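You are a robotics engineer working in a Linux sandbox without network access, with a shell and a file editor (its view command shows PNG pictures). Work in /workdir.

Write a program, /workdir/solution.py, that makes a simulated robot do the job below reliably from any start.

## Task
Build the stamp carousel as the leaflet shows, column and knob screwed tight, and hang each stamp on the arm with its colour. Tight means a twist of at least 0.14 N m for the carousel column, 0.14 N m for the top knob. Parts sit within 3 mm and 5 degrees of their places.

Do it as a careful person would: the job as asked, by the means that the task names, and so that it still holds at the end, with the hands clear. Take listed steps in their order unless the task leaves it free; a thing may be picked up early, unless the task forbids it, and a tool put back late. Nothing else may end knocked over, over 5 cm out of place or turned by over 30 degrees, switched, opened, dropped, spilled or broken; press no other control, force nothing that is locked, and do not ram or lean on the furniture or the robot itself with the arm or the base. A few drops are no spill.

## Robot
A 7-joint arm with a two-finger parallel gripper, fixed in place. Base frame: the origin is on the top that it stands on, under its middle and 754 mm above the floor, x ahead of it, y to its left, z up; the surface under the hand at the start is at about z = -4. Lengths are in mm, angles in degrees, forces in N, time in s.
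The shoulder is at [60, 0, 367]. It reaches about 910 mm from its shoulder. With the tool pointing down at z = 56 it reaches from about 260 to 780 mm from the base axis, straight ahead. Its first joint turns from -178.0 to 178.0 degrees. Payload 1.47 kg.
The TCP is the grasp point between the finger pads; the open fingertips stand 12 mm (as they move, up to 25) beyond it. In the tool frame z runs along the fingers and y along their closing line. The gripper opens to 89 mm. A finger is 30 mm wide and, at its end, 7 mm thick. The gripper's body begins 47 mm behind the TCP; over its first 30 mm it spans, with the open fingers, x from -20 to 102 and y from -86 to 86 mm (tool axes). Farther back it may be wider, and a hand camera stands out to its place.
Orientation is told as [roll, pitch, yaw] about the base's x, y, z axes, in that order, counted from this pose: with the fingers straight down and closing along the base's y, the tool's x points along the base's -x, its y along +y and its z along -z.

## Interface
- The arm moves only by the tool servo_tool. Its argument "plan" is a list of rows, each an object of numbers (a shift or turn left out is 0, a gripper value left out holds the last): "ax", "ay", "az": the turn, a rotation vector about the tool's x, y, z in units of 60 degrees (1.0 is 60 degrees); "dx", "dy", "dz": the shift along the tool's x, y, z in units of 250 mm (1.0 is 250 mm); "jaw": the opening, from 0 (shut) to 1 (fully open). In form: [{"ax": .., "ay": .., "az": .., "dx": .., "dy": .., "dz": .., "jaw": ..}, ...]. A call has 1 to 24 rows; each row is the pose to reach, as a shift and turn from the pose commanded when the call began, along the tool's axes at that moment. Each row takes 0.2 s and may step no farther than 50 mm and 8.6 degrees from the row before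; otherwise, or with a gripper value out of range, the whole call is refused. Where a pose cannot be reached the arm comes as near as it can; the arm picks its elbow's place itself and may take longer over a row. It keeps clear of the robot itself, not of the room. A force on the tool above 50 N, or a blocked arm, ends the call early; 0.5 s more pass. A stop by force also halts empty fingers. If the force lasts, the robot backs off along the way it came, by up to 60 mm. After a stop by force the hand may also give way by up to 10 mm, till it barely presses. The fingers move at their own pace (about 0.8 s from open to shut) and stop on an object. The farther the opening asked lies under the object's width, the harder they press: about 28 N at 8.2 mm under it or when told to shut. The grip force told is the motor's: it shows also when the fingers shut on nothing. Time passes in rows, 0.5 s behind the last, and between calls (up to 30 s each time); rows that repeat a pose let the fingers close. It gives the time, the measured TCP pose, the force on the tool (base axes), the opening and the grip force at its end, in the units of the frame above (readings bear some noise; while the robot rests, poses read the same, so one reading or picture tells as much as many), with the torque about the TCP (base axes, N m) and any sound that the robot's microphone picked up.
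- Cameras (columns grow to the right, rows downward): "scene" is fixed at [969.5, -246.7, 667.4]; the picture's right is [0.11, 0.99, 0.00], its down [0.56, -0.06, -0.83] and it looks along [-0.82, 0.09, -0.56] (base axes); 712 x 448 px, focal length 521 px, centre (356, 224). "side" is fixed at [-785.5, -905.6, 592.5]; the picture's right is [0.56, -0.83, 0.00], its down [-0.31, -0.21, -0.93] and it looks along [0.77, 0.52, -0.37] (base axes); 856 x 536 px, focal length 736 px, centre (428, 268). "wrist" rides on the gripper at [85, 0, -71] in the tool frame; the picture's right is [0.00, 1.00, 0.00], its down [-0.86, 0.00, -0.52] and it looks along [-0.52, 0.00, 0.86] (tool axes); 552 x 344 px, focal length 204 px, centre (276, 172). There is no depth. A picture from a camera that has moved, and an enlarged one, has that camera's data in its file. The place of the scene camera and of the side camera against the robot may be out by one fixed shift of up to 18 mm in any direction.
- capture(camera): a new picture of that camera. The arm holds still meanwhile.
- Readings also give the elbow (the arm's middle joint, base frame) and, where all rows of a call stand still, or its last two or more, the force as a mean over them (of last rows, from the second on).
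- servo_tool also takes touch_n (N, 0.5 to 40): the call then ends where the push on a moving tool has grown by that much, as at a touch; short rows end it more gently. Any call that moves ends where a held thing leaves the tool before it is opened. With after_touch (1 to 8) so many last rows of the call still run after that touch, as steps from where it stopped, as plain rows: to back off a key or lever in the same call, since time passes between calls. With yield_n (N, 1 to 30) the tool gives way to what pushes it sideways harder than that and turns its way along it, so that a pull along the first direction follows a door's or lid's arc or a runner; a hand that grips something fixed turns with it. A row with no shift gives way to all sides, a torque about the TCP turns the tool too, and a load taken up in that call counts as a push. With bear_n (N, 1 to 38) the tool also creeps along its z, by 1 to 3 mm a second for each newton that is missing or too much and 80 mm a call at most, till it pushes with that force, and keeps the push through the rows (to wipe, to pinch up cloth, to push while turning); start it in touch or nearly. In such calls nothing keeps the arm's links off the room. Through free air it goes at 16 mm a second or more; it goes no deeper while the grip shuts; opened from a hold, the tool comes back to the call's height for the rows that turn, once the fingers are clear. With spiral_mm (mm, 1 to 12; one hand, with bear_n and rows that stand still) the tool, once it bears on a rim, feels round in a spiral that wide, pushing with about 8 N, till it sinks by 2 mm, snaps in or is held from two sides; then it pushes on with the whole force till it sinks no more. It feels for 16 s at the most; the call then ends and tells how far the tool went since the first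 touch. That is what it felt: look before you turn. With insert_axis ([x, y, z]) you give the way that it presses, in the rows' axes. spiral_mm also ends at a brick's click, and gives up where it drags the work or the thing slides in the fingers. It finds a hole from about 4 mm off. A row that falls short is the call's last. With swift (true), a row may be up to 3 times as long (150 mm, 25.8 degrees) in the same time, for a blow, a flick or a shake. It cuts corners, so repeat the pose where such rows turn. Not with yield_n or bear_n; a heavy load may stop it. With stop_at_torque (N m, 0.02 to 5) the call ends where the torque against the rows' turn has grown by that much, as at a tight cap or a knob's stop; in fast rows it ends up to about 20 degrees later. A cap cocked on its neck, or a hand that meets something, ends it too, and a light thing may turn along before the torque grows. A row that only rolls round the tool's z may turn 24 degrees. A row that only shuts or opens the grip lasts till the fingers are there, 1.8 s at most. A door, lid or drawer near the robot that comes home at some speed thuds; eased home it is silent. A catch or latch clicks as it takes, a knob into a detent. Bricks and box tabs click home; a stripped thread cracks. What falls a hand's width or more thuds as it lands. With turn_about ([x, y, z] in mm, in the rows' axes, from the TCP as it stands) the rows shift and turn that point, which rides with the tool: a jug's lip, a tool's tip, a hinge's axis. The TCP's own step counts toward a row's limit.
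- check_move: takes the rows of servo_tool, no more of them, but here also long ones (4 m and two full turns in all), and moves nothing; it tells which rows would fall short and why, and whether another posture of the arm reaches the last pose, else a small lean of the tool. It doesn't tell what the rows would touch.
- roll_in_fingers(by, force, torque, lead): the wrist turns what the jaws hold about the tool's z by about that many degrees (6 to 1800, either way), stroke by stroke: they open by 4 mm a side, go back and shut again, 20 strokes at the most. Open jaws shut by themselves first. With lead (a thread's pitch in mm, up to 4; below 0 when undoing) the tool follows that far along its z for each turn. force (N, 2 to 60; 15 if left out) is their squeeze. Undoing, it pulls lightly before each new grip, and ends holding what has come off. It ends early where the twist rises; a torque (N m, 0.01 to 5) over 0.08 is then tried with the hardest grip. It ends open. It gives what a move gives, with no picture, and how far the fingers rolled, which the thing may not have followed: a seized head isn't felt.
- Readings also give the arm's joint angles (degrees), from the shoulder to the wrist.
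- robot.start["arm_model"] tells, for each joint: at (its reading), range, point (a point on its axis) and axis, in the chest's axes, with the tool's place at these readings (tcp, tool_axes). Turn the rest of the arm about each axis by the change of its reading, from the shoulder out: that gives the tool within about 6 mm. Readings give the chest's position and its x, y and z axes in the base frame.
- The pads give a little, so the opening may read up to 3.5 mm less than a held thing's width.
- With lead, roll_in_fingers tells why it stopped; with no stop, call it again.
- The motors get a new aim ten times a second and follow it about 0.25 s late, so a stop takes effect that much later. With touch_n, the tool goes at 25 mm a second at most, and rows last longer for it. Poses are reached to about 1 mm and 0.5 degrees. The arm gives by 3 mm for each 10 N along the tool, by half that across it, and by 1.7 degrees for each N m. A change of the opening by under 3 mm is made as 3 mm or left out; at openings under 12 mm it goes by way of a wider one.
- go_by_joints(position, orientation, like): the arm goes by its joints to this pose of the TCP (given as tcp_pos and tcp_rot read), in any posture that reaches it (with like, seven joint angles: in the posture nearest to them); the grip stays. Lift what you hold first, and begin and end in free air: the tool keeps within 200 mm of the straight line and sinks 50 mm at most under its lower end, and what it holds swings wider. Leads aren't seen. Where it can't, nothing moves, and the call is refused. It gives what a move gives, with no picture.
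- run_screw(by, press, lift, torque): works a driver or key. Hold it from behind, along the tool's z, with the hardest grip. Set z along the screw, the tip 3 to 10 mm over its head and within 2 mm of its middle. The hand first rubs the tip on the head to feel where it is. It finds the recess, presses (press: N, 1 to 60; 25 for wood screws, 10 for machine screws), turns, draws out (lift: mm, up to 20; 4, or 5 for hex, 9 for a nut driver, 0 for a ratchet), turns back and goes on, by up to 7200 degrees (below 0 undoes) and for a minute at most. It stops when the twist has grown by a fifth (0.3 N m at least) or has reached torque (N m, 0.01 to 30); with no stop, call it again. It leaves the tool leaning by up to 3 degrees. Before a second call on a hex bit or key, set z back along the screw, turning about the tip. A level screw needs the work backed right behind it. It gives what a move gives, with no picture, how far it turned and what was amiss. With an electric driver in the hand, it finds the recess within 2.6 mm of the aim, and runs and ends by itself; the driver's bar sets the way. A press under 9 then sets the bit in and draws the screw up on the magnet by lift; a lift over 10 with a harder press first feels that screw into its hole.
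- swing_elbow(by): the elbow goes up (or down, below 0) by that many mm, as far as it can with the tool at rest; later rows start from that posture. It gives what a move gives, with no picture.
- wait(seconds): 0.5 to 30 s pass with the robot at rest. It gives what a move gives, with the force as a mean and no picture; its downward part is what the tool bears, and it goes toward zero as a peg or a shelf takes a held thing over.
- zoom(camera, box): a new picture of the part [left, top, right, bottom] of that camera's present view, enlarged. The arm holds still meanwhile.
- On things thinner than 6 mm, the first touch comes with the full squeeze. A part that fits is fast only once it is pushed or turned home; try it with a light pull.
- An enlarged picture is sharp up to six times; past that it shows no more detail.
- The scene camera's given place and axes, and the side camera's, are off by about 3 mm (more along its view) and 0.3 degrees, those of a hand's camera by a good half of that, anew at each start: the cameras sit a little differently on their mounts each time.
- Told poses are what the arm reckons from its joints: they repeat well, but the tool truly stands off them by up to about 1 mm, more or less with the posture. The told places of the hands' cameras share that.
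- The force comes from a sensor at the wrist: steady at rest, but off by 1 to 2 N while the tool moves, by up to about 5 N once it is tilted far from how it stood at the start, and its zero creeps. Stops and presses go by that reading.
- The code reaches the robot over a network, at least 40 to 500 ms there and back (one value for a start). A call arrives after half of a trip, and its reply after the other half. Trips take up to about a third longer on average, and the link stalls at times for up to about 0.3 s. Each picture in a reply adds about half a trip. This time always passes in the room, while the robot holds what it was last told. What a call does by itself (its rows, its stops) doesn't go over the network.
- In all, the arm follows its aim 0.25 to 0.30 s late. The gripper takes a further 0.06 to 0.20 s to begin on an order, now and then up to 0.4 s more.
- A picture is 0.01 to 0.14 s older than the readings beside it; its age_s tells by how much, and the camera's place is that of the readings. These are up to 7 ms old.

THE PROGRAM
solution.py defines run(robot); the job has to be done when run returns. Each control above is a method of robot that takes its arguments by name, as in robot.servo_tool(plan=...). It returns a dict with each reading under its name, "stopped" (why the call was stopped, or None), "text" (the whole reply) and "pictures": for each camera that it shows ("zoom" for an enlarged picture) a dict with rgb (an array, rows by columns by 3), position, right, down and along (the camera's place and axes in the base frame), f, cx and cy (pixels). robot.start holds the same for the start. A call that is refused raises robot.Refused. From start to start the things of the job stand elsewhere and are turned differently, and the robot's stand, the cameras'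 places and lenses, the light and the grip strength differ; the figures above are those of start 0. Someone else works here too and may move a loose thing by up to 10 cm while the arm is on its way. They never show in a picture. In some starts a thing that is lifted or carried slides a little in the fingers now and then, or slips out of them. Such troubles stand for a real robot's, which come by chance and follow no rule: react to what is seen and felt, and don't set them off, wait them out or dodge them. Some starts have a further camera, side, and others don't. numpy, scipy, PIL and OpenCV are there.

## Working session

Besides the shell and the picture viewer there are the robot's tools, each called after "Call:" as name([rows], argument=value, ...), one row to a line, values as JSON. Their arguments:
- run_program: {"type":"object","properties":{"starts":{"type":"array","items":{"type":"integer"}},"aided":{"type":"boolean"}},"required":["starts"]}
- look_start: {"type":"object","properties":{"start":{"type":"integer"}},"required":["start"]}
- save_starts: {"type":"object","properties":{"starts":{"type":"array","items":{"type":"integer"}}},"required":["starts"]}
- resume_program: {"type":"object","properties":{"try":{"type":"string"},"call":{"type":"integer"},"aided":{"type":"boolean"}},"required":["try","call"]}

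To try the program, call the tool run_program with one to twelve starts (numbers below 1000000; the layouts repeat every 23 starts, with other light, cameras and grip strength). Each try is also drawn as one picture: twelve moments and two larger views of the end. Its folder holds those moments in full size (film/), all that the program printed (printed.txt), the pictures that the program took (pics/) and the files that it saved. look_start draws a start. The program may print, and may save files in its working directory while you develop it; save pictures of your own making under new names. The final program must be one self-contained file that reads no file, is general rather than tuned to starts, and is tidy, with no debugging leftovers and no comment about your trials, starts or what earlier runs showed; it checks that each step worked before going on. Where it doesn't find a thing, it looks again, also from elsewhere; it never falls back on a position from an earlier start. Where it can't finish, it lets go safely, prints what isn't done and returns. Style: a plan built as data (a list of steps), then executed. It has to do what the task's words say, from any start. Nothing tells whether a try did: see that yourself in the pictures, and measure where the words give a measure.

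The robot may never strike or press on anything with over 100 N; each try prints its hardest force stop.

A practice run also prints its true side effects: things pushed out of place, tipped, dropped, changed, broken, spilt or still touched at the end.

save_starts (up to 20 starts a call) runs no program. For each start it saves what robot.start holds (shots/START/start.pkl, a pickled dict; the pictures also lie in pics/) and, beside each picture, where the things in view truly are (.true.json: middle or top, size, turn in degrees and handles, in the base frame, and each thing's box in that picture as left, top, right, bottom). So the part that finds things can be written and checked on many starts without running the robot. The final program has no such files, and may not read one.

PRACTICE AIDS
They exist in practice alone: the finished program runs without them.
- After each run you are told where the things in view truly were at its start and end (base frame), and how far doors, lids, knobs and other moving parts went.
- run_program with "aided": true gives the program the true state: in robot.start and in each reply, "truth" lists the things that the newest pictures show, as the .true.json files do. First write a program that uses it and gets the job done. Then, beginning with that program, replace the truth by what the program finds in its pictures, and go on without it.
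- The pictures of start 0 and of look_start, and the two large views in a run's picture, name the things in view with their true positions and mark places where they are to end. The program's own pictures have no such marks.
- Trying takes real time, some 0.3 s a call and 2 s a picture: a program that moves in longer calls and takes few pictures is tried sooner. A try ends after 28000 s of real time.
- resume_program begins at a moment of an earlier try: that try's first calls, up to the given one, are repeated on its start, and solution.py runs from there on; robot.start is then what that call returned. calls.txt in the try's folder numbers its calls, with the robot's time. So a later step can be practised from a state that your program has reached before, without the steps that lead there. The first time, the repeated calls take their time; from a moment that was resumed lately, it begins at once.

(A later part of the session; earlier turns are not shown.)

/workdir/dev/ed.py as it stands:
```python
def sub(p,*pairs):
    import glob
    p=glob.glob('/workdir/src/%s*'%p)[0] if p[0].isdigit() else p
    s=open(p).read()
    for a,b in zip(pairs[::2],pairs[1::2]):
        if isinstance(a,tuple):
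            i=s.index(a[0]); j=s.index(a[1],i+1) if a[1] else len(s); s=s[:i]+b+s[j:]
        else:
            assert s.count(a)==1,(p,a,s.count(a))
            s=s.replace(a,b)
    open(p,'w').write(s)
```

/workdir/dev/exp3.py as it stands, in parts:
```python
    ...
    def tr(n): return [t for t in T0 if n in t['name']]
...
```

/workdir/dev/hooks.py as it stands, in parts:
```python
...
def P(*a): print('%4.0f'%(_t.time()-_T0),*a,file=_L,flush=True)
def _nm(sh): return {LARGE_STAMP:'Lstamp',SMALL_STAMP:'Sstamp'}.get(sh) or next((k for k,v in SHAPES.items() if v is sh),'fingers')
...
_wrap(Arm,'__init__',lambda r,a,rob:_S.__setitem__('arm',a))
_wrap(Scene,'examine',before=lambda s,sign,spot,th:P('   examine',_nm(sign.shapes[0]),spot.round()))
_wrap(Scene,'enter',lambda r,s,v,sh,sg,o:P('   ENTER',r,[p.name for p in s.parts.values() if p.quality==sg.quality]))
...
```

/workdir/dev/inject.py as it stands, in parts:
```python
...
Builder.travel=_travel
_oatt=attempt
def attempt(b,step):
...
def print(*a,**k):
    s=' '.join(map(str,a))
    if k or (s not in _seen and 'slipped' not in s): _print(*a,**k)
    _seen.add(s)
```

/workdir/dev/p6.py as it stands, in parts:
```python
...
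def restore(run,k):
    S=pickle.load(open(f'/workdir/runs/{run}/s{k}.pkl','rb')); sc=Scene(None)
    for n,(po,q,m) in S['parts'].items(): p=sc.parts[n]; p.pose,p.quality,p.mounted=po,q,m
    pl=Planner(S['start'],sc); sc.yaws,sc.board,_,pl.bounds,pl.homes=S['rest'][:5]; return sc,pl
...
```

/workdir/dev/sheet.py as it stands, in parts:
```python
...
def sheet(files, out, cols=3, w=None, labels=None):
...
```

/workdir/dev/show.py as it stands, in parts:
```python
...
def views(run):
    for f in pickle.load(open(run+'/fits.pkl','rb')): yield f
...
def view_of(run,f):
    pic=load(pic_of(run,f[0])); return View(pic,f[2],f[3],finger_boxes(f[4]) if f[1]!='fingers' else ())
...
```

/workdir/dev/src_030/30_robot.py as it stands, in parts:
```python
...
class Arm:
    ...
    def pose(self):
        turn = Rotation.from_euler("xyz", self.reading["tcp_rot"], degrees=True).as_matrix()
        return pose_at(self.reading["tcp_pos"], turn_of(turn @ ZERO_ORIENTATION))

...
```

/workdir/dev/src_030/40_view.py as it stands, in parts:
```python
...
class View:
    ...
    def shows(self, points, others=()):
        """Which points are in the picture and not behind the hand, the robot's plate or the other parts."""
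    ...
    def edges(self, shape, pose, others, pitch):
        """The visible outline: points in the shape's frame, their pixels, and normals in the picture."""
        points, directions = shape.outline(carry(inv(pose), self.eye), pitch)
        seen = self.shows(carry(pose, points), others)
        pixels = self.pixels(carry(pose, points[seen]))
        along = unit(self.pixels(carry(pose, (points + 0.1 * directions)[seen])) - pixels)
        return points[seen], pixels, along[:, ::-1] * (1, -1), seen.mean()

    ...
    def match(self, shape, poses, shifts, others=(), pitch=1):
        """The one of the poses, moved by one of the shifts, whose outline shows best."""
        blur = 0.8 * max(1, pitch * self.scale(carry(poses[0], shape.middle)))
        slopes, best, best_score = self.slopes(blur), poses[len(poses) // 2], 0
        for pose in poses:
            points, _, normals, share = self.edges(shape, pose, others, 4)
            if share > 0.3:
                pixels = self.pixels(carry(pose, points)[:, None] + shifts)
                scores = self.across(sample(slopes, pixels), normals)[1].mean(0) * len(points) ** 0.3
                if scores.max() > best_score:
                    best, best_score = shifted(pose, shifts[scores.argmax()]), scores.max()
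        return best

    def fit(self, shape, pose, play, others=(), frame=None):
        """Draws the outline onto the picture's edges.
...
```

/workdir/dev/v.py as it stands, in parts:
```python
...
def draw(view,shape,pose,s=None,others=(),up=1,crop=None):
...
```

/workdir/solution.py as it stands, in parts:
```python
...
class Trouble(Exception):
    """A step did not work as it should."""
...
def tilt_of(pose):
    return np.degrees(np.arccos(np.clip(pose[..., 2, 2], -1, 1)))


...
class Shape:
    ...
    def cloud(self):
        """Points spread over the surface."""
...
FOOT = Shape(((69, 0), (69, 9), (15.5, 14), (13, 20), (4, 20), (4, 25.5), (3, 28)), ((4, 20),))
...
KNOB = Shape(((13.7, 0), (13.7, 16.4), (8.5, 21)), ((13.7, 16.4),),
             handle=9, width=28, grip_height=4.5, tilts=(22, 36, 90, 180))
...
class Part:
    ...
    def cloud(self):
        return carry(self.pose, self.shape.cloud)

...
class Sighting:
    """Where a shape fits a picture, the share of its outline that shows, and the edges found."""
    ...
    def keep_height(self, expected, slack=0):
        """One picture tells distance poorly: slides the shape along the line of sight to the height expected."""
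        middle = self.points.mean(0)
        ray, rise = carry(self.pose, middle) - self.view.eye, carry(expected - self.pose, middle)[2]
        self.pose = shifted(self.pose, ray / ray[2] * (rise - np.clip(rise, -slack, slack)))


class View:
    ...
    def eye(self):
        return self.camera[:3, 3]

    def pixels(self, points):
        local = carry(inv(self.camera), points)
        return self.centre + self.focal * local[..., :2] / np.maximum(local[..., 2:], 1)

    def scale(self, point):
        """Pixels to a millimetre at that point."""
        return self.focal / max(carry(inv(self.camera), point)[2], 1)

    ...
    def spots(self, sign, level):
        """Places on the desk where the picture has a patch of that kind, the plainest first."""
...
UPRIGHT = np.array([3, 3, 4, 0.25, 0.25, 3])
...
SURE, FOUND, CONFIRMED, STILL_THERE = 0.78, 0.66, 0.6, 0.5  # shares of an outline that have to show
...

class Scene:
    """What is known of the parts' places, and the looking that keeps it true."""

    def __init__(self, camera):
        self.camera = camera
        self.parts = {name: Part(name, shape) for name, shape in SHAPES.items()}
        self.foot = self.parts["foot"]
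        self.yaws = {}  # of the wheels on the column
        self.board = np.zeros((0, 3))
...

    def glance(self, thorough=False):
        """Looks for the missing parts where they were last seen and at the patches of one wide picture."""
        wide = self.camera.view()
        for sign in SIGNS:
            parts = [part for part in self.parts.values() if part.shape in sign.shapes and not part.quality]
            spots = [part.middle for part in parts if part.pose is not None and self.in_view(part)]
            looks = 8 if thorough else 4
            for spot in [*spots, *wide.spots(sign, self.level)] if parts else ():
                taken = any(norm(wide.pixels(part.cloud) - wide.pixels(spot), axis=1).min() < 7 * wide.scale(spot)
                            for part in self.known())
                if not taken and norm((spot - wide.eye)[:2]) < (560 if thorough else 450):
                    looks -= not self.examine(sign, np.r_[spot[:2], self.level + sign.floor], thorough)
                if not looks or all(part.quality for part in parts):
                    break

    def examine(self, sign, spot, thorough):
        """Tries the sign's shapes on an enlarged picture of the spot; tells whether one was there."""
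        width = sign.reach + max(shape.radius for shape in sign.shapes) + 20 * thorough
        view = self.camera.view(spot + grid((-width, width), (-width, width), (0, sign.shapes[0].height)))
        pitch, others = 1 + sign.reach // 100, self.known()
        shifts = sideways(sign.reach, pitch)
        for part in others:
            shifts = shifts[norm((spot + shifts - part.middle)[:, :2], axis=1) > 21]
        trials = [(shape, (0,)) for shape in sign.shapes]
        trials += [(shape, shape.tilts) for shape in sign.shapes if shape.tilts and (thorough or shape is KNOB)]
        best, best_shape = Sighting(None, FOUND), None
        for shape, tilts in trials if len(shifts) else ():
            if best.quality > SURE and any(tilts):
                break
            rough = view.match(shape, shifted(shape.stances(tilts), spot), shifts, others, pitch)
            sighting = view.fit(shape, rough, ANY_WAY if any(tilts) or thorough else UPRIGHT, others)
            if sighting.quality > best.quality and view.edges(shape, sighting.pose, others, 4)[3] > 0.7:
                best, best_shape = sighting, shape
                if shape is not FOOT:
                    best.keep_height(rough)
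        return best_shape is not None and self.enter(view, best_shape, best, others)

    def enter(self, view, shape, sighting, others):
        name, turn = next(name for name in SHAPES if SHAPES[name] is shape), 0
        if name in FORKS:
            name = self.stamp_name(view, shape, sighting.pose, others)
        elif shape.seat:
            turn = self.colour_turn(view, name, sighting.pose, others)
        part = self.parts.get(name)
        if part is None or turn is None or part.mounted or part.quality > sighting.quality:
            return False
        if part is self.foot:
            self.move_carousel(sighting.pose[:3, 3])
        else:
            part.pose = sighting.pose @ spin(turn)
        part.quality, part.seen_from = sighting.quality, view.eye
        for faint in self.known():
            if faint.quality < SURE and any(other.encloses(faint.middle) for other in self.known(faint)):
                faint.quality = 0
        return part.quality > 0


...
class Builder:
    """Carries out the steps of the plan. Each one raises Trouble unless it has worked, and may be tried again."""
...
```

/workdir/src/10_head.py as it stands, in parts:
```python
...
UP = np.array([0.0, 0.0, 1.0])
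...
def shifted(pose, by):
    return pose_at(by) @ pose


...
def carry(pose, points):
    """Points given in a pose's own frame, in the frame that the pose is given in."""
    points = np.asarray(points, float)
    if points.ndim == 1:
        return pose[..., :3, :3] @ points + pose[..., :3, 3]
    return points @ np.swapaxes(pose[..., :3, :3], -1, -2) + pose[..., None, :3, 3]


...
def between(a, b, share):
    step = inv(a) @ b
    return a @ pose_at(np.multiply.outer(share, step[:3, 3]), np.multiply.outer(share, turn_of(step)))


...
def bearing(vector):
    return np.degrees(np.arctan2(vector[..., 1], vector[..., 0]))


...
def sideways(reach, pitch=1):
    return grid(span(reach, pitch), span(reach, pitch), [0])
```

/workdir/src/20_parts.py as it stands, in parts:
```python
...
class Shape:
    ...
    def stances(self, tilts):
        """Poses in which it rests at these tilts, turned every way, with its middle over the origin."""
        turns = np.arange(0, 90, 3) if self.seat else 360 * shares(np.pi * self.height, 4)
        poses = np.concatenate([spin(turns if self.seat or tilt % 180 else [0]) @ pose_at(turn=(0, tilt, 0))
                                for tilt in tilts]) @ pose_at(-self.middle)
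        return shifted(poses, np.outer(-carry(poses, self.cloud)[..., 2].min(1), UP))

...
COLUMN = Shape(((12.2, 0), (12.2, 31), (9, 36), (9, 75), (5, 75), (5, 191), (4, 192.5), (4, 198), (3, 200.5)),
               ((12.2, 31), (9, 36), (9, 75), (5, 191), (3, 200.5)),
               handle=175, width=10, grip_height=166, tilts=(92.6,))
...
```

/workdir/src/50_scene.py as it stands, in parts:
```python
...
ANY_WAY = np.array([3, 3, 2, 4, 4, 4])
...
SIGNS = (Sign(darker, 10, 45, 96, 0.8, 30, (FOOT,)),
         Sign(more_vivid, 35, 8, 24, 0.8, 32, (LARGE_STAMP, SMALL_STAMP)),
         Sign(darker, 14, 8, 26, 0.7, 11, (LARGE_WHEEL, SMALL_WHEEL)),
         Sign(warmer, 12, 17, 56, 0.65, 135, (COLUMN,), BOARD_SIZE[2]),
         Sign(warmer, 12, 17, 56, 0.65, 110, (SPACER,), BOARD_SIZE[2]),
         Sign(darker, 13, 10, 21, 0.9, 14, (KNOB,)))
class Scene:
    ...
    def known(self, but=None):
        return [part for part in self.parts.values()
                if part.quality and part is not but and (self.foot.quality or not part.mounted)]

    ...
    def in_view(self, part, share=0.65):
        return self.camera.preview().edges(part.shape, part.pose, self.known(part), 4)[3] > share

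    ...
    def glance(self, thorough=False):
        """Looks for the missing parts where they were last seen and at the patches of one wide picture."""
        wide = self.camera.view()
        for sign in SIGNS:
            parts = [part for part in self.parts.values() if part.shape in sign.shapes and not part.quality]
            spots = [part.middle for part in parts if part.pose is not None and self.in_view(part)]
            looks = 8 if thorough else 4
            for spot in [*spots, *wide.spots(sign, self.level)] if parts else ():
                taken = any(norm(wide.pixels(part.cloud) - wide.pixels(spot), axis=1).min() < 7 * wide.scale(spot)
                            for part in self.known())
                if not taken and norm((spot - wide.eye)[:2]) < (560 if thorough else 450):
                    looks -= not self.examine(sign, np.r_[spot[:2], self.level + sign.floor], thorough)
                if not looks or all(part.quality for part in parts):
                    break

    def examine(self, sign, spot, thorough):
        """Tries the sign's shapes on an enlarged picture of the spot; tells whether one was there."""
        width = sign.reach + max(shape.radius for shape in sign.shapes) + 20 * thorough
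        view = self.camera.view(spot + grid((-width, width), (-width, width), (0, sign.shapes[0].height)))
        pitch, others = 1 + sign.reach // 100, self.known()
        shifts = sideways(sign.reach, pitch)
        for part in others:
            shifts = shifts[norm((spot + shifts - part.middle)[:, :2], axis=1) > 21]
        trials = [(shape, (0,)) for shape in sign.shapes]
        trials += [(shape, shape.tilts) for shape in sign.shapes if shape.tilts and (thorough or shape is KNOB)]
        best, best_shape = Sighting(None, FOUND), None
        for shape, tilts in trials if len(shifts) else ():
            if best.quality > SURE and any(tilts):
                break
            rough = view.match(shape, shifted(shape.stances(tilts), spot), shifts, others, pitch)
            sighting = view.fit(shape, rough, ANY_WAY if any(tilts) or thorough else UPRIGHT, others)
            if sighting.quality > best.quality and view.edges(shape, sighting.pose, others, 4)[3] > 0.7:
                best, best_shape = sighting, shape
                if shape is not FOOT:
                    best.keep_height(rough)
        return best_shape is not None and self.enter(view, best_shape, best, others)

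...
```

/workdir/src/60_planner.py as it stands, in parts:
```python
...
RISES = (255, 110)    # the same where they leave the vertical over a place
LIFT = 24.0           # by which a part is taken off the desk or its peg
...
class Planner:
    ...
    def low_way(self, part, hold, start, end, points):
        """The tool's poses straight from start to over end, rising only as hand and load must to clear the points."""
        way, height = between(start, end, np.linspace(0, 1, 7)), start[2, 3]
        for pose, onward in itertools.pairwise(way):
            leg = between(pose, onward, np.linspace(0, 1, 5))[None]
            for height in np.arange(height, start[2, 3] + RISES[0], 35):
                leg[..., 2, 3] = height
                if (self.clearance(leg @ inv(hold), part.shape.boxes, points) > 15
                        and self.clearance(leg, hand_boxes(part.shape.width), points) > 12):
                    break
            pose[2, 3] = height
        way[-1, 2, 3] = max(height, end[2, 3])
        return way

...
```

```bash
cd /workdir; python - <<'E'
import sys; sys.path.insert(0,'/workdir/dev')
from ed import sub
sub('20','abs(carry(hold, 20 * UP)[2] - self.handle) < 27','(carry(hold, 20 * UP)[2] > 30 or self.handle < 30)')
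sub('70','bearing(self.hold[:3, 1]) * UP + 90 * UP','(bearing(self.hold[:3, 1]) + 90) * UP')
E
sed -n '/INJECT/,$p' runs/031_start148/log.txt | grep -E "fit|examine" | sed 's/  */ /g' | head -14 | cut -c1-100;  sed -n '/INJECT/,$p' runs/031_start148/log.txt | grep -E "fit.*tilt (8|9)" | sed 's/  */ /g' | sort -k6 -r | head -3; cd dev; python show.py 031_start148 $(sed -n '/INJECT/,$p' ../runs/031_start148/log.txt | grep -E "fit.*tilt (8|9)" | grep -o '#[0-9]*' | tr -d '#' | head -3)
```

```text
 190 examine column [227. 34. 5.]
 191 fit #89 column q 0.35 [337.2 65.7 5.7] tilt 0.1 yaw 0.0 E [ 9.1 15.8 104.9] tt 93
 191 examine column [270. 331. 5.]
 192 fit #90 column q 0.22 [235. 322.2 6.1] tilt 0.0 yaw 0.0 E [-93. 272.2 105.3] tt 93
 193 examine column [276. 345. 5.]
 194 fit #93 column q 0.29 [249.8 320.2 5.3] tilt 1.0 yaw -0.0 E [-77.4 271.8 104.5] tt 93
 231 fit #93 column q 0.42 [115.7 287. 22.5] tilt 95.0 yaw 9.0 E [-113.6 252.6 12.8] tt 93
 231 examine column [171. 328. 5.]
 243 fit #94 column q 0.26 [305.1 201.1 5.1] tilt 3.4 yaw 0.0 E [-28.7 152.4 104.2] tt 93
 273 fit #94 column q 0.41 [114.9 284.2 22.5] tilt 95.0 yaw 10.0 E [-114.7 251.3 12.8] tt 93
 273 examine column [ 171. -171. 5.]
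 284 fit #95 column q 0.41 [110.3 -40.8 5.4] tilt 2.7 yaw 0.0 E [-219.7 -86.5 104.6] tt 93
 302 fit #95 column q 0.29 [126.2 43.7 18.4] tilt 92.4 yaw -97.4 E [-214.4 -105.7 13.2] tt 93
 310 examine column [227. 34. 5.]
8391 fit #676 column q 0.67 [475. 304.6 18.2] tilt 92.8 yaw 93.8 E [140.2 354.5 12.4] tt 93
4008 fit #388 column q 0.67 [474.9 306. 18. ] tilt 92.6 yaw 93.9 E [140. 355.9 12.4] tt 93
4837 fit #435 column q 0.60 [695.6 482.7 26.3] tilt 97.0 yaw -176.6 E [268.2 426.8 13.1] tt 93
```

View /workdir/dev/a.png

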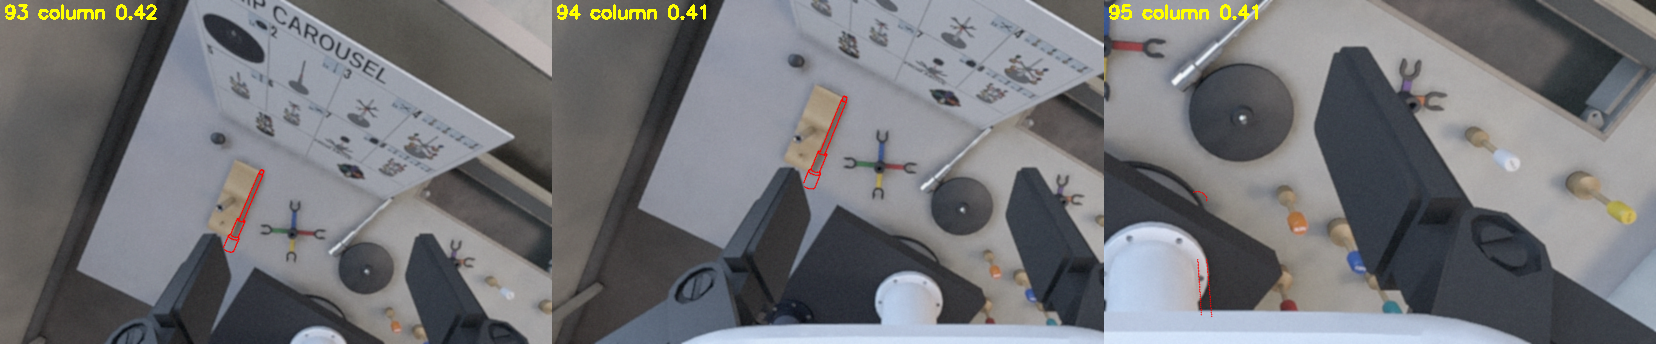

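```bash
cd /workdir; python - <<'E'
import sys; sys.path.insert(0,'/workdir/dev')
from ed import sub
sub('40','''        """The visible outline: points in the shape's frame, their pixels, and normals in the picture."""
''','''        """The visible outline: points in the shape's frame, their pixels and normals, and its share of the whole.

        With None for others, nothing but the shape itself is taken to hide it.
        """
''','seen = self.shows(carry(pose, points), others)\n        pixels','seen = np.ones(len(points), bool) if others is None else self.shows(carry(pose, points), others)\n        pixels',
'points, _, normals, share = self.edges(shape, pose, others, 4)','points, _, normals, share = self.edges(shape, pose, others, 2 + 2 * pitch)')
sub('50','''            spots = [part.middle for part in parts if part.pose is not None and self.in_view(part)]
''','''            spots = [part.middle for part in parts if part.pose is not None
                     and wide.shows(part.pose[:3, 3] + sideways(sign.reach, sign.reach / 2)).mean() > 0.4]
''',
'''                    looks -= not self.examine(sign, np.r_[spot[:2], self.level + sign.floor], thorough)
''','''                    floor = self.level + (0 if len(self.board) else sign.floor)
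                    looks -= not self.examine(sign, np.r_[spot[:2], floor], thorough)
''',
'''spot), shifts, others, pitch)''','''spot), shifts, None if pitch > 1 else others, pitch)''')
sub('60','''        way, height = between(start, end, np.linspace(0, 1, 7)), start[2, 3]
''','''        way, floor = between(start, end, np.linspace(0, 1, 7)), self.scene.level + hold[2, 3]
        height = np.clip(start[2, 3], floor + LIFT, floor + RISES[0])
''','np.arange(height, start[2, 3] + RISES[0], 35)','np.arange(height, floor + RISES[0] + 35, 35)')
E
cat > dev/c1.py <<'E'
from show import *
run='/workdir/runs/031_start148'; from p6 import restore
sc,pl=restore('031_start148',1); sc.parts['column'].quality=0
L=open(run+'/log.txt').read().split('\n'); ns=[int(L[i+1].split('#')[1].split()[0]) for i,l in enumerate(L) if 'examine column [227' in l][:5]
F=list(views(run))
for n in ns:
    f=[f for f in F if f[0]==n][0]; v=view_of(run,f)
    class C: view=staticmethod(lambda *a:v)
    sc.camera=C; t=time.time(); p=sc.parts['column']; p.quality=0
    print(n,sc.examine(SIGNS[3],np.array([227,34,sc.level]),True),'%.2f'%p.quality,p.middle,'%.0fs'%(time.time()-t))
E
cd dev; python c1.py
```

```text
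89 False 0.00 [153.74 334.82 105.48] 24s
98 False 0.00 [153.74 334.82 105.48] 24s
109 False 0.00 [153.74 334.82 105.48] 25s
148 False 0.00 [153.74 334.82 105.48] 24s
152 False 0.00 [153.74 334.82 105.48] 24s
```

```bash
cd /workdir/dev; cat > c2.py <<'E'
from show import *
run='/workdir/runs/031_start148'; from p6 import restore
sc,pl=restore('031_start148',1); sc.parts['column'].quality=0
F=list(views(run)); ims=[];lab=[]
for n in (89,98,109):
    f=[f for f in F if f[0]==n][0]; v=view_of(run,f)
    for spot,reach in (((328,50),6),((227,34),135)):
        r=v.match(COLUMN,shifted(COLUMN.stances(COLUMN.tilts),(*spot,sc.level)),sideways(reach,2),None,2); s=v.fit(COLUMN,r,ANY_WAY,sc.known())
        print(n,carry(r,COLUMN.middle),s.quality,carry(s.pose,COLUMN.middle))
        ims.append(cv2.resize(draw(v,COLUMN,s.pose,None,sc.known(),up=2),None,fx=.5,fy=.5,interpolation=cv2.INTER_AREA)); lab.append('%d %.2f'%(n,s.quality))
sheet(ims[::2]+ims[1::2],'/workdir/dev/a.png',3,None,lab[::2]+lab[1::2])
E
python c2.py
```

```text
89 [330.    52.     1.66] 0.4019933554817276 [331.14  51.     1.15]
89 [339.    50.     1.66] 0.4028268551236749 [339.28  48.55   1.66]
98 [322.    52.     1.66] 0.4525316455696203 [321.1   51.76   1.61]
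98 [323.    52.     1.66] 0.4525316455696203 [321.15  51.74   1.7 ]
109 [332.    54.     1.66] 0.592156862745098 [334.53  55.53   1.04]
109 [339.    48.     1.66] 0.43577981651376146 [339.05  46.18   1.79]
```

View /workdir/dev/a.png

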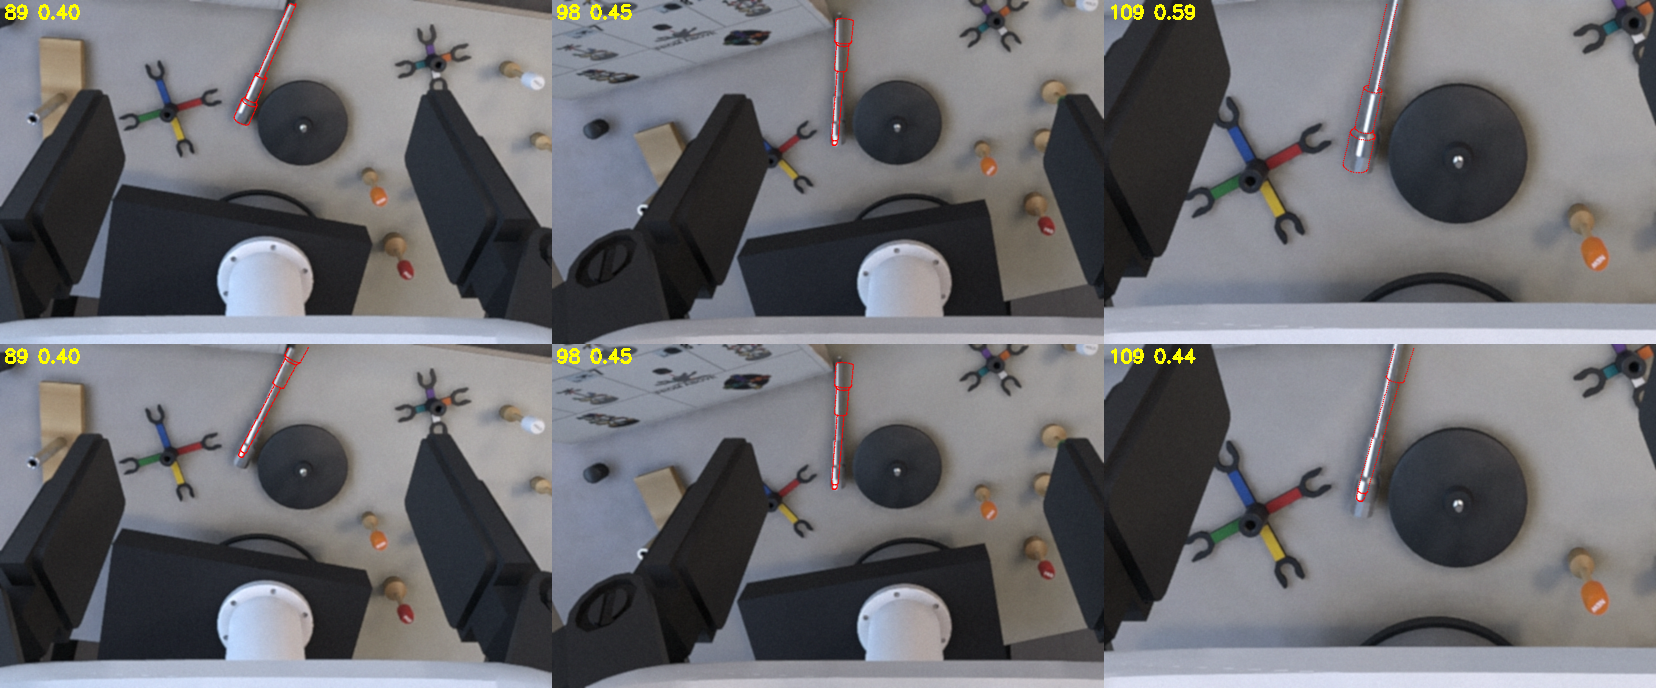

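```bash
cd /workdir; python - <<'E'
import sys; sys.path.insert(0,'/workdir/dev')
from ed import sub
sub('50',('    def glance(self','    def enter(self'),'''    def glance(self, thorough=False):
        """Looks for the missing parts round their last places and at the patches of one wide picture."""
        wide = self.camera.view()
        for part in self.parts.values():
            if part.pose is not None and not part.quality:
                spot = np.r_[part.middle[:2], self.level]
                if wide.shows(spot + sideways(100, 50)).mean() > 0.4:
                    self.search(trials_for([part.shape], thorough), spot, 130)
        for sign in SIGNS:
            parts = [part for part in self.parts.values() if part.shape in sign.shapes and not part.quality]
            trials, looks = trials_for(sign.shapes, thorough and not sign.floor), 8 if thorough else 4
            for spot in wide.spots(sign, self.level) if parts else ():
                taken = any(norm(wide.pixels(part.cloud) - wide.pixels(spot), axis=1).min() < 7 * wide.scale(spot)
                            for part in self.known())
                if not taken and norm((spot - wide.eye)[:2]) < (560 if thorough else 450):
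                    look = self.search if sign.floor else self.examine
                    looks -= not look(trials, np.r_[spot[:2], self.level + sign.floor], sign.reach)
                if not looks or all(part.quality for part in parts):
                    break
            if thorough and sign.floor and not all(part.quality for part in parts):
                self.search(trials_for(sign.shapes, True), np.r_[wide.eye[:2], self.level], 160)

    def picture_for(self, trials, spot, reach, pitch):
        """An enlarged picture that holds the trials within reach of the spot, and their shifts to free places there."""
        points = np.concatenate([carry(stances, shape.cloud[::4]).reshape(-1, 3) for shape, stances in trials])
        shifts = sideways(reach, pitch)
        for part in self.known():
            shifts = shifts[norm((spot + shifts - part.middle)[:, :2], axis=1) > 21]
        return self.camera.view(spot + points[:, None] + sideways(reach, reach)), shifts

    def search(self, trials, spot, reach):
        """Examines the places over a wide reach where the trials match best; tells whether a part was there."""
        view, shifts = self.picture_for(trials, spot, reach, 2)
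        for shape, stances in trials:
            middle = carry(view.match(shape, shifted(stances, spot), shifts, None, 2), shape.middle)
            if self.examine([(shape, stances)], np.r_[middle[:2], spot[2]], 16):
                return True
        return False

    def examine(self, trials, spot, reach):
        """Fits the trials to a picture of the spot; tells whether a part was there."""
        (view, shifts), others = self.picture_for(trials, spot, reach, 1), self.known()
        best, best_shape = Sighting(None, FOUND), None
        for shape, stances in trials if len(shifts) else ():
            fallen = tilt_of(stances[0]) > 1
            if fallen and best.quality > SURE:
                break
            rough = view.match(shape, shifted(stances, spot), shifts, others)
            sighting = view.fit(shape, rough, ANY_WAY if fallen or shape.seat and len(self.board) else UPRIGHT, others)
            if sighting.quality > best.quality and view.edges(shape, sighting.pose, others, 4)[3] > 0.7:
                best, best_shape = sighting, shape
                if shape is not FOOT:
                    best.keep_height(rough)
        return best_shape is not None and self.enter(view, best_shape, best, others)

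''',
'''class Scene:''','''def trials_for(shapes, thorough):
    """Each shape with its poses when it stands; then, for the knob or in a thorough look, when it does not."""
    return ([(shape, shape.stances([0])) for shape in shapes]
            + [(shape, shape.stances(shape.tilts)) for shape in shapes if shape.tilts and (thorough or shape is KNOB)])


class Scene:''')
sub('/workdir/dev/hooks.py',"before=lambda s,sign,spot,th:P('   examine',_nm(sign.shapes[0]),spot.round()))","before=lambda s,tr,spot,r:P('   examine',_nm(tr[0][0]),spot.round(),r))")
sub('/workdir/dev/inject.py',"_oatt=attempt","""_of=Builder.find
def _find(b,parts):
    if _S.get('nf') in [p.name for p in parts if not p.quality]: raise Trouble('not found')
    try: _of(b,parts)
    except Trouble as e: _S['nf']=str(e)[11:]; raise
Builder.find=_find
_oatt=attempt""")
E
./mk; cat dev/inject.py >> solution.py
```

```text
(no output)
```

Call:
run_program(starts=[130,148], aided=true)

```text
start 130: the program ran to its end; ended at 931 s after 614 calls; force stops 0; side effects: none; picture: runs/032_start130/film.png
truly, at the start (base frame, mm): carousel foot middle [341.0, 2.0, 12.0], turned 102.0 degrees; spacer tube middle [196.0, 341.0, 46.0], turned -73.0 degrees; round stamp middle [172.0, -360.0, 31.0], turned -85.0 degrees; round stamp middle [94.0, -268.0, 31.0], turned -42.0 degrees; round stamp middle [505.0, -379.0, 31.0], turned -99.0 degrees; round stamp middle [313.0, -251.0, 31.0], turned 23.0 degrees; large wheel middle [196.0, 204.0, 9.0], turned -78.0 degrees; round stamp middle [413.0, -381.0, 31.0], turned -100.0 degrees; round stamp middle [358.0, -214.0, 31.0], turned -64.0 degrees; round stamp middle [424.0, -257.0, 31.0], turned 155.0 degrees; round stamp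 middle [472.0, -322.0, 31.0], turned 152.0 degrees; small wheel middle [437.0, -157.0, 9.0], turned 15.0 degrees; carousel column middle [139.0, 323.0, 110.0], turned -73.0 degrees; top knob middle [276.0, 438.0, 8.0], turned 166.0 degrees; leaflet middle [470.0, 293.0, 130.0], turned -77.0 degrees; neighbouring cable flap middle [636.0, -160.0, 37.0], turned to 93.2 degrees (shut 0.0, open 105.0)
truly, at the end (base frame, mm): carousel foot middle [342.0, 0.0, 12.0], turned 99.0 degrees; spacer tube middle [342.0, 0.0, 151.0], turned -178.0 degrees; round stamp middle [296.0, -45.0, 83.0], turned -102.0 degrees; round stamp middle [387.0, -46.0, 83.0], turned 11.0 degrees; round stamp middle [348.0, -31.0, 27.0], turned -103.0 degrees; round stamp middle [297.0, 46.0, 84.0], turned 145.0 degrees; large wheel middle [342.0, 0.0, 104.0], turned -136.0 degrees; round stamp middle [413.0, -381.0, 31.0], turned -100.0 degrees; round stamp middle [358.0, -214.0, 31.0], turned -64.0 degrees; round stamp middle [424.0, -257.0, 31.0], turned 155.0 degrees; round stamp middle [472.0, -322.0, 31.0], turned 152.0 degrees; small wheel middle [342.0, 0.0, 198.0], turned -142.0 degrees; carousel column middle [342.0, 0.0, 118.0], turned 112.0 degrees; top knob middle [519.0, 1.0, -69.0], turned 74.0 degrees; leaflet middle [470.0, 293.0, 130.0], turned -77.0 degrees; neighbouring cable flap middle [636.0, -160.0, 37.0], turned to 93.2 degrees (shut 0.0, open 105.0)
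truly, parts that move: neighbouring cable flap turns from 0 (shut) to 105 (open) degrees: 93.2 at the start, 93.2 to 93.2 on the way, 93.2 at the end
INJECT green stamp [429.  -3. 159.]
hang the green stamp - not found: green stamp
hang the green stamp - not found
FAILED hang the green stamp
hang the blue stamp - the blue stamp is not where it was
INJECT knob [287. 367.  67.]
screw on the knob - the thread of the knob has not caught
screw on the knob - the knob has turned in the fingers
screw on the knob - there is no free way within the arm's reach
tighten the knob - the knob does not show in its place
Stopped: the knob does not show in its place.
Not done: tighten the knob; hang the white stamp; hang the teal stamp; hang the purple stamp; hang the orange stamp; inspect the carousel

start 148: the program ran to its end; ended at 1290 s after 771 calls; force stops 0; side effects: none; picture: runs/032_start148/film.png
truly, at the start (base frame, mm): carousel foot middle [240.0, -23.0, 5.0], turned -78.0 degrees; spacer tube middle [214.0, 340.0, 39.0], turned -83.0 degrees; round stamp middle [61.0, -216.0, 25.0], turned -122.0 degrees; round stamp middle [170.0, -244.0, 25.0], turned -71.0 degrees; round stamp middle [248.0, -265.0, 25.0], turned -111.0 degrees; round stamp middle [408.0, -475.0, 25.0], turned -144.0 degrees; large wheel middle [221.0, 179.0, 2.0], turned -62.0 degrees; round stamp middle [174.0, -145.0, 25.0], turned 133.0 degrees; round stamp middle [283.0, -389.0, 25.0], turned -66.0 degrees; round stamp middle [134.0, -331.0, 25.0], turned 42.0 degrees; round stamp middle [385.0, -305.0, 25.0], turned -114.0 degrees; small wheel middle [374.0, -193.0, 2.0], turned -62.0 degrees; carousel column middle [154.0, 333.0, 103.0], turned -83.0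 degrees; top knob middle [318.0, 435.0, 2.0], turned -109.0 degrees; leaflet middle [483.0, 259.0, 124.0], turned -85.0 degrees; peg board middle [214.0, 340.0, 7.0], turned -83.0 degrees
truly, at the end (base frame, mm): carousel foot middle [240.0, -23.0, 5.0], turned -79.0 degrees; spacer tube middle [240.0, -23.0, 145.0], turned -142.0 degrees; round stamp middle [277.0, -76.0, 77.0], turned 47.0 degrees; round stamp middle [144.0, -2.0, 7.0], turned 158.0 degrees; round stamp middle [204.0, 30.0, 77.0], turned -17.0 degrees; round stamp middle [188.0, -60.0, 76.0], turned 64.0 degrees; large wheel middle [240.0, -23.0, 97.0], turned -55.0 degrees; round stamp middle [174.0, -145.0, 25.0], turned 133.0 degrees; round stamp middle [283.0, -389.0, 25.0], turned -66.0 degrees; round stamp middle [134.0, -331.0, 25.0], turned 42.0 degrees; round stamp middle [385.0, -305.0, 25.0], turned -114.0 degrees; small wheel middle [374.0, -193.0, 2.0], turned -62.0 degrees; carousel column middle [240.0, -23.0, 112.0], turned 99.0 degrees; top knob middle [318.0, 435.0, 2.0], turned -109.0 degrees
truly, parts that move: neighbouring cable flap turns from 0 (shut) to 105 (open) degrees: 100 at the start, 100 to 100 on the way, 100 at the end
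INJECT column [227.  34. 161.]
INJECT blue stamp [295.  -8. 152.]
hang the blue stamp - not found: blue stamp
hang the blue stamp - not found
FAILED hang the blue stamp
slide on the spacer - the spacer sticks on the column
slide on the spacer - not found: spacer
slide on the spacer - not found
Stopped: not found.
Not done: slide on the spacer; slide on the small wheel; screw on the knob; tighten the knob; hang the white stamp; hang the teal stamp; hang the purple stamp; hang the orange stamp; inspect the carousel
```

```bash
cd /workdir; n=$(grep -c TROUBLE <(sed '/sticks on/q' runs/032_start148/log.txt)); ./tb 032_start148 22 44 $n 100 | sed -E 's/ \[[-0-9,]*\] ?(\{.*\})? *(STOP|$)/ \2/' | grep -v examine
```

```text
#483 [213.0,342.6,76.6] F [-0.2,-0.05,0.4] gap 17.1 
#484 [212.7,342.7,101.5] F [-0.5,-0.1,0.0] gap 17.1 
carry cost 5.6 h 61
#486 [231.4,99.3,206.1] F [-0.5,-0.3,-0.1] gap 17.1 
fit #487 Sstamp q 0.96 [174.4 -143. -11.7] tilt 0.0 yaw 0.2 E [0.4 2.1 -3.2] tt 0
#489 [241.0,-23.3,295.2] F [0.1,0.2,0.1] gap 17.1 
fit #490 spacer q 0.70 [242.2 -23.4 221.9] tilt 7.6 yaw 0.6 E [-1.1 1.7 21.6] tt 1
HOLD spacer [-5.34 -0. -0.57] turn [0.24 7.64 -0.57] q 0.70 E [-1.1 1.7 21.6] tt 1
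fit #491 large wheel q 0.80 [240.9 -21.2 84.4] tilt 1.8 yaw -53.9 E [0.7 1.5 -2.6] tt 2 ty -54.0
GAUGE large wheel 4 0.80 [0.74 0.94] 0.1
#492 [247.3,-25.7,293.1] F [0.0,0.0,-0.2] gap 17.1 
#493 [247.0,-25.7,269.0] F [0.2,-0.1,-0.2] gap 17.1 
#494 [247.4,-25.8,268.3] F [-0.6,0.6,0.4] gap 17.1 STOP row 2
#495 [246.3,-25.6,203.2] F [-0.67,0.18,0.92] gap 16.8 [-4,-33,-10,166,-1,63,20] {'bear_n': 5} {'the 
FEEL None [-1.3,0.4,-64.5]
#496 [246.2,-25.5,203.2] F [-0.8,0.3,0.7] gap 17.1 STOP row
#497 [245.3,-24.8,203.6] F [0.15,1.21,4.5] gap 16.8 STOP row 
FEEL row 2: it sank and bears again,or is held from two sides; the commanded pose is now the measure
#498 [245.5,-24.9,203.5] F [-0.4,-1.8,0.5] gap 16.8 STOP row
#499 [244.8,-25.6,203.6] F [0.22,0.03,4.14] gap 16.8 [-5,-35,-10,168,0,63,21] {'bear_n': 5} {'the to
FEEL None [-1.0,-1.0,0.1]
#500 [244.8,-25.5,203.7] F [1.9,-0.9,0.4] gap 16.8 STOP row 
TROUBLE the spacer sticks on the column
STEP slide on spacer
#501 [280.0,-30.1,335.0] F [-0.5,-0.1,-0.1] gap 0.0 STOP row 5: the held thi
TROUBLE the spacer slipped out of the fingers
STEP slide on spacer
#502 [402.2,-53.2,380.2] F [-0.5,-0.3,0.0] gap 0.0 
#503 [402.1,-53.2,380.1] F [-0.39,-0.13,-0.09] gap 88.8 
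#504 go_by t 945.1 [436.0,-48.5,439.5] F [-0.5,-1.1,-0.2] gap 88.8 
fit #507 spacer q 0.64 [161.4 -9.5 -9.4] tilt 0.0 yaw -0.0 E [-78.6 13.5 -118.4] tt 1
fit #509 Lstamp q 0.00 [255.4 -77.8 -10. ] tilt 0.0 yaw 0.0 E [-21.6 -1.8 -53.5] tt 1
fit #510 Lstamp q 0.42 [154.9 -11.9 -7.1] tilt 0.0 yaw -0.0 E [10.9 -9.9 19.4] tt 98
fit #510 Sstamp q 0.62 [176.7 -15. -11.5] tilt 0.0 yaw 0.0 E [32.7 -13. 15. ] tt 98
#511 go_by t 950.8 [428.0,95.0,440.3] F [-0.6,-1.2,-0.4] gap 88.8 
fit #514 spacer q 0.00 [160.7 -84.2 -10. ] tilt 0.0 yaw 0.0 E [-79.3 -61.2 -119. ] tt 1
fit #515 spacer q 0.00 [255.9 -62. -2.1] tilt 90.0 yaw -116.8 E [-0.3 -71.2 -147.1] tt 1
fit #517 Lstamp q 0.00 [255.4 -95.8 -10. ] tilt 0.0 yaw 0.0 E [-21.6 -19.8 -53.5] tt 1
fit #518 Lstamp q 0.00 [243.7 -113.8 9.2] tilt 97.5 yaw 125.7 E [50.4 58.2 -20.2] tt 0
fit #519 Lstamp q 0.40 [126.4 -19.9 -9.6] tilt 0.0 yaw 0.0 E [-17.6 -17.9 16.9] tt 98
fit #519 Sstamp q 0.20 [158.9 -41.3 -8.4] tilt 0.0 yaw 0.0 E [14.9 -39.3 18.1] tt 98
fit #519 Lstamp q 0.82 [124.8 -24.9 9.1] tilt 98.3 yaw 48.4 E [2.8 1.9 -2.7] tt 98
fit #519 Sstamp q 0.49 [120.6 -29.5 2.4] tilt 92.2 yaw 51.1 E [-2.3 -1.4 -5.9] tt 98
fit #521 spacer q 0.15 [246.9 310. 1.6] tilt 0.0 yaw 0.0 E [6.9 332.9 -107.4] tt 1
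fit #523 spacer q 0.00 [58.3 -60.6 2. ] tilt 0.0 yaw 0.0 E [-181.7 -37.6 -107. ] tt 1
fit #525 spacer q 0.28 [472.8 -29.5 -9.2] tilt 0.1 yaw -0.0 E [232.9 -6.5 -118.2] tt 1
fit #526 spacer q 0.46 [563.6 176.2 -2.8] tilt 89.3 yaw -84.6 E [327. 163.4 -147.3] tt 1
#527 go_by t 973.2 [391.6,-186.3,440.7] F [-0.2,-0.6,0.0] gap 88.8 
fit #530 spacer q 0.00 [160.7 57.8 -10. ] tilt 0.0 yaw 0.0 E [-79.3 80.8 -119. ] tt 1
fit #531 spacer q 0.00 [194.3 33.7 -2.1] tilt 90.0 yaw 123.2 E [-65.3 86.8 -147.1] tt 1
fit #533 Lstamp q 0.00 [261.4 -61.8 -10. ] tilt 0.0 yaw 0.0 E [-15.6 14.2 -53.5] tt 1
```

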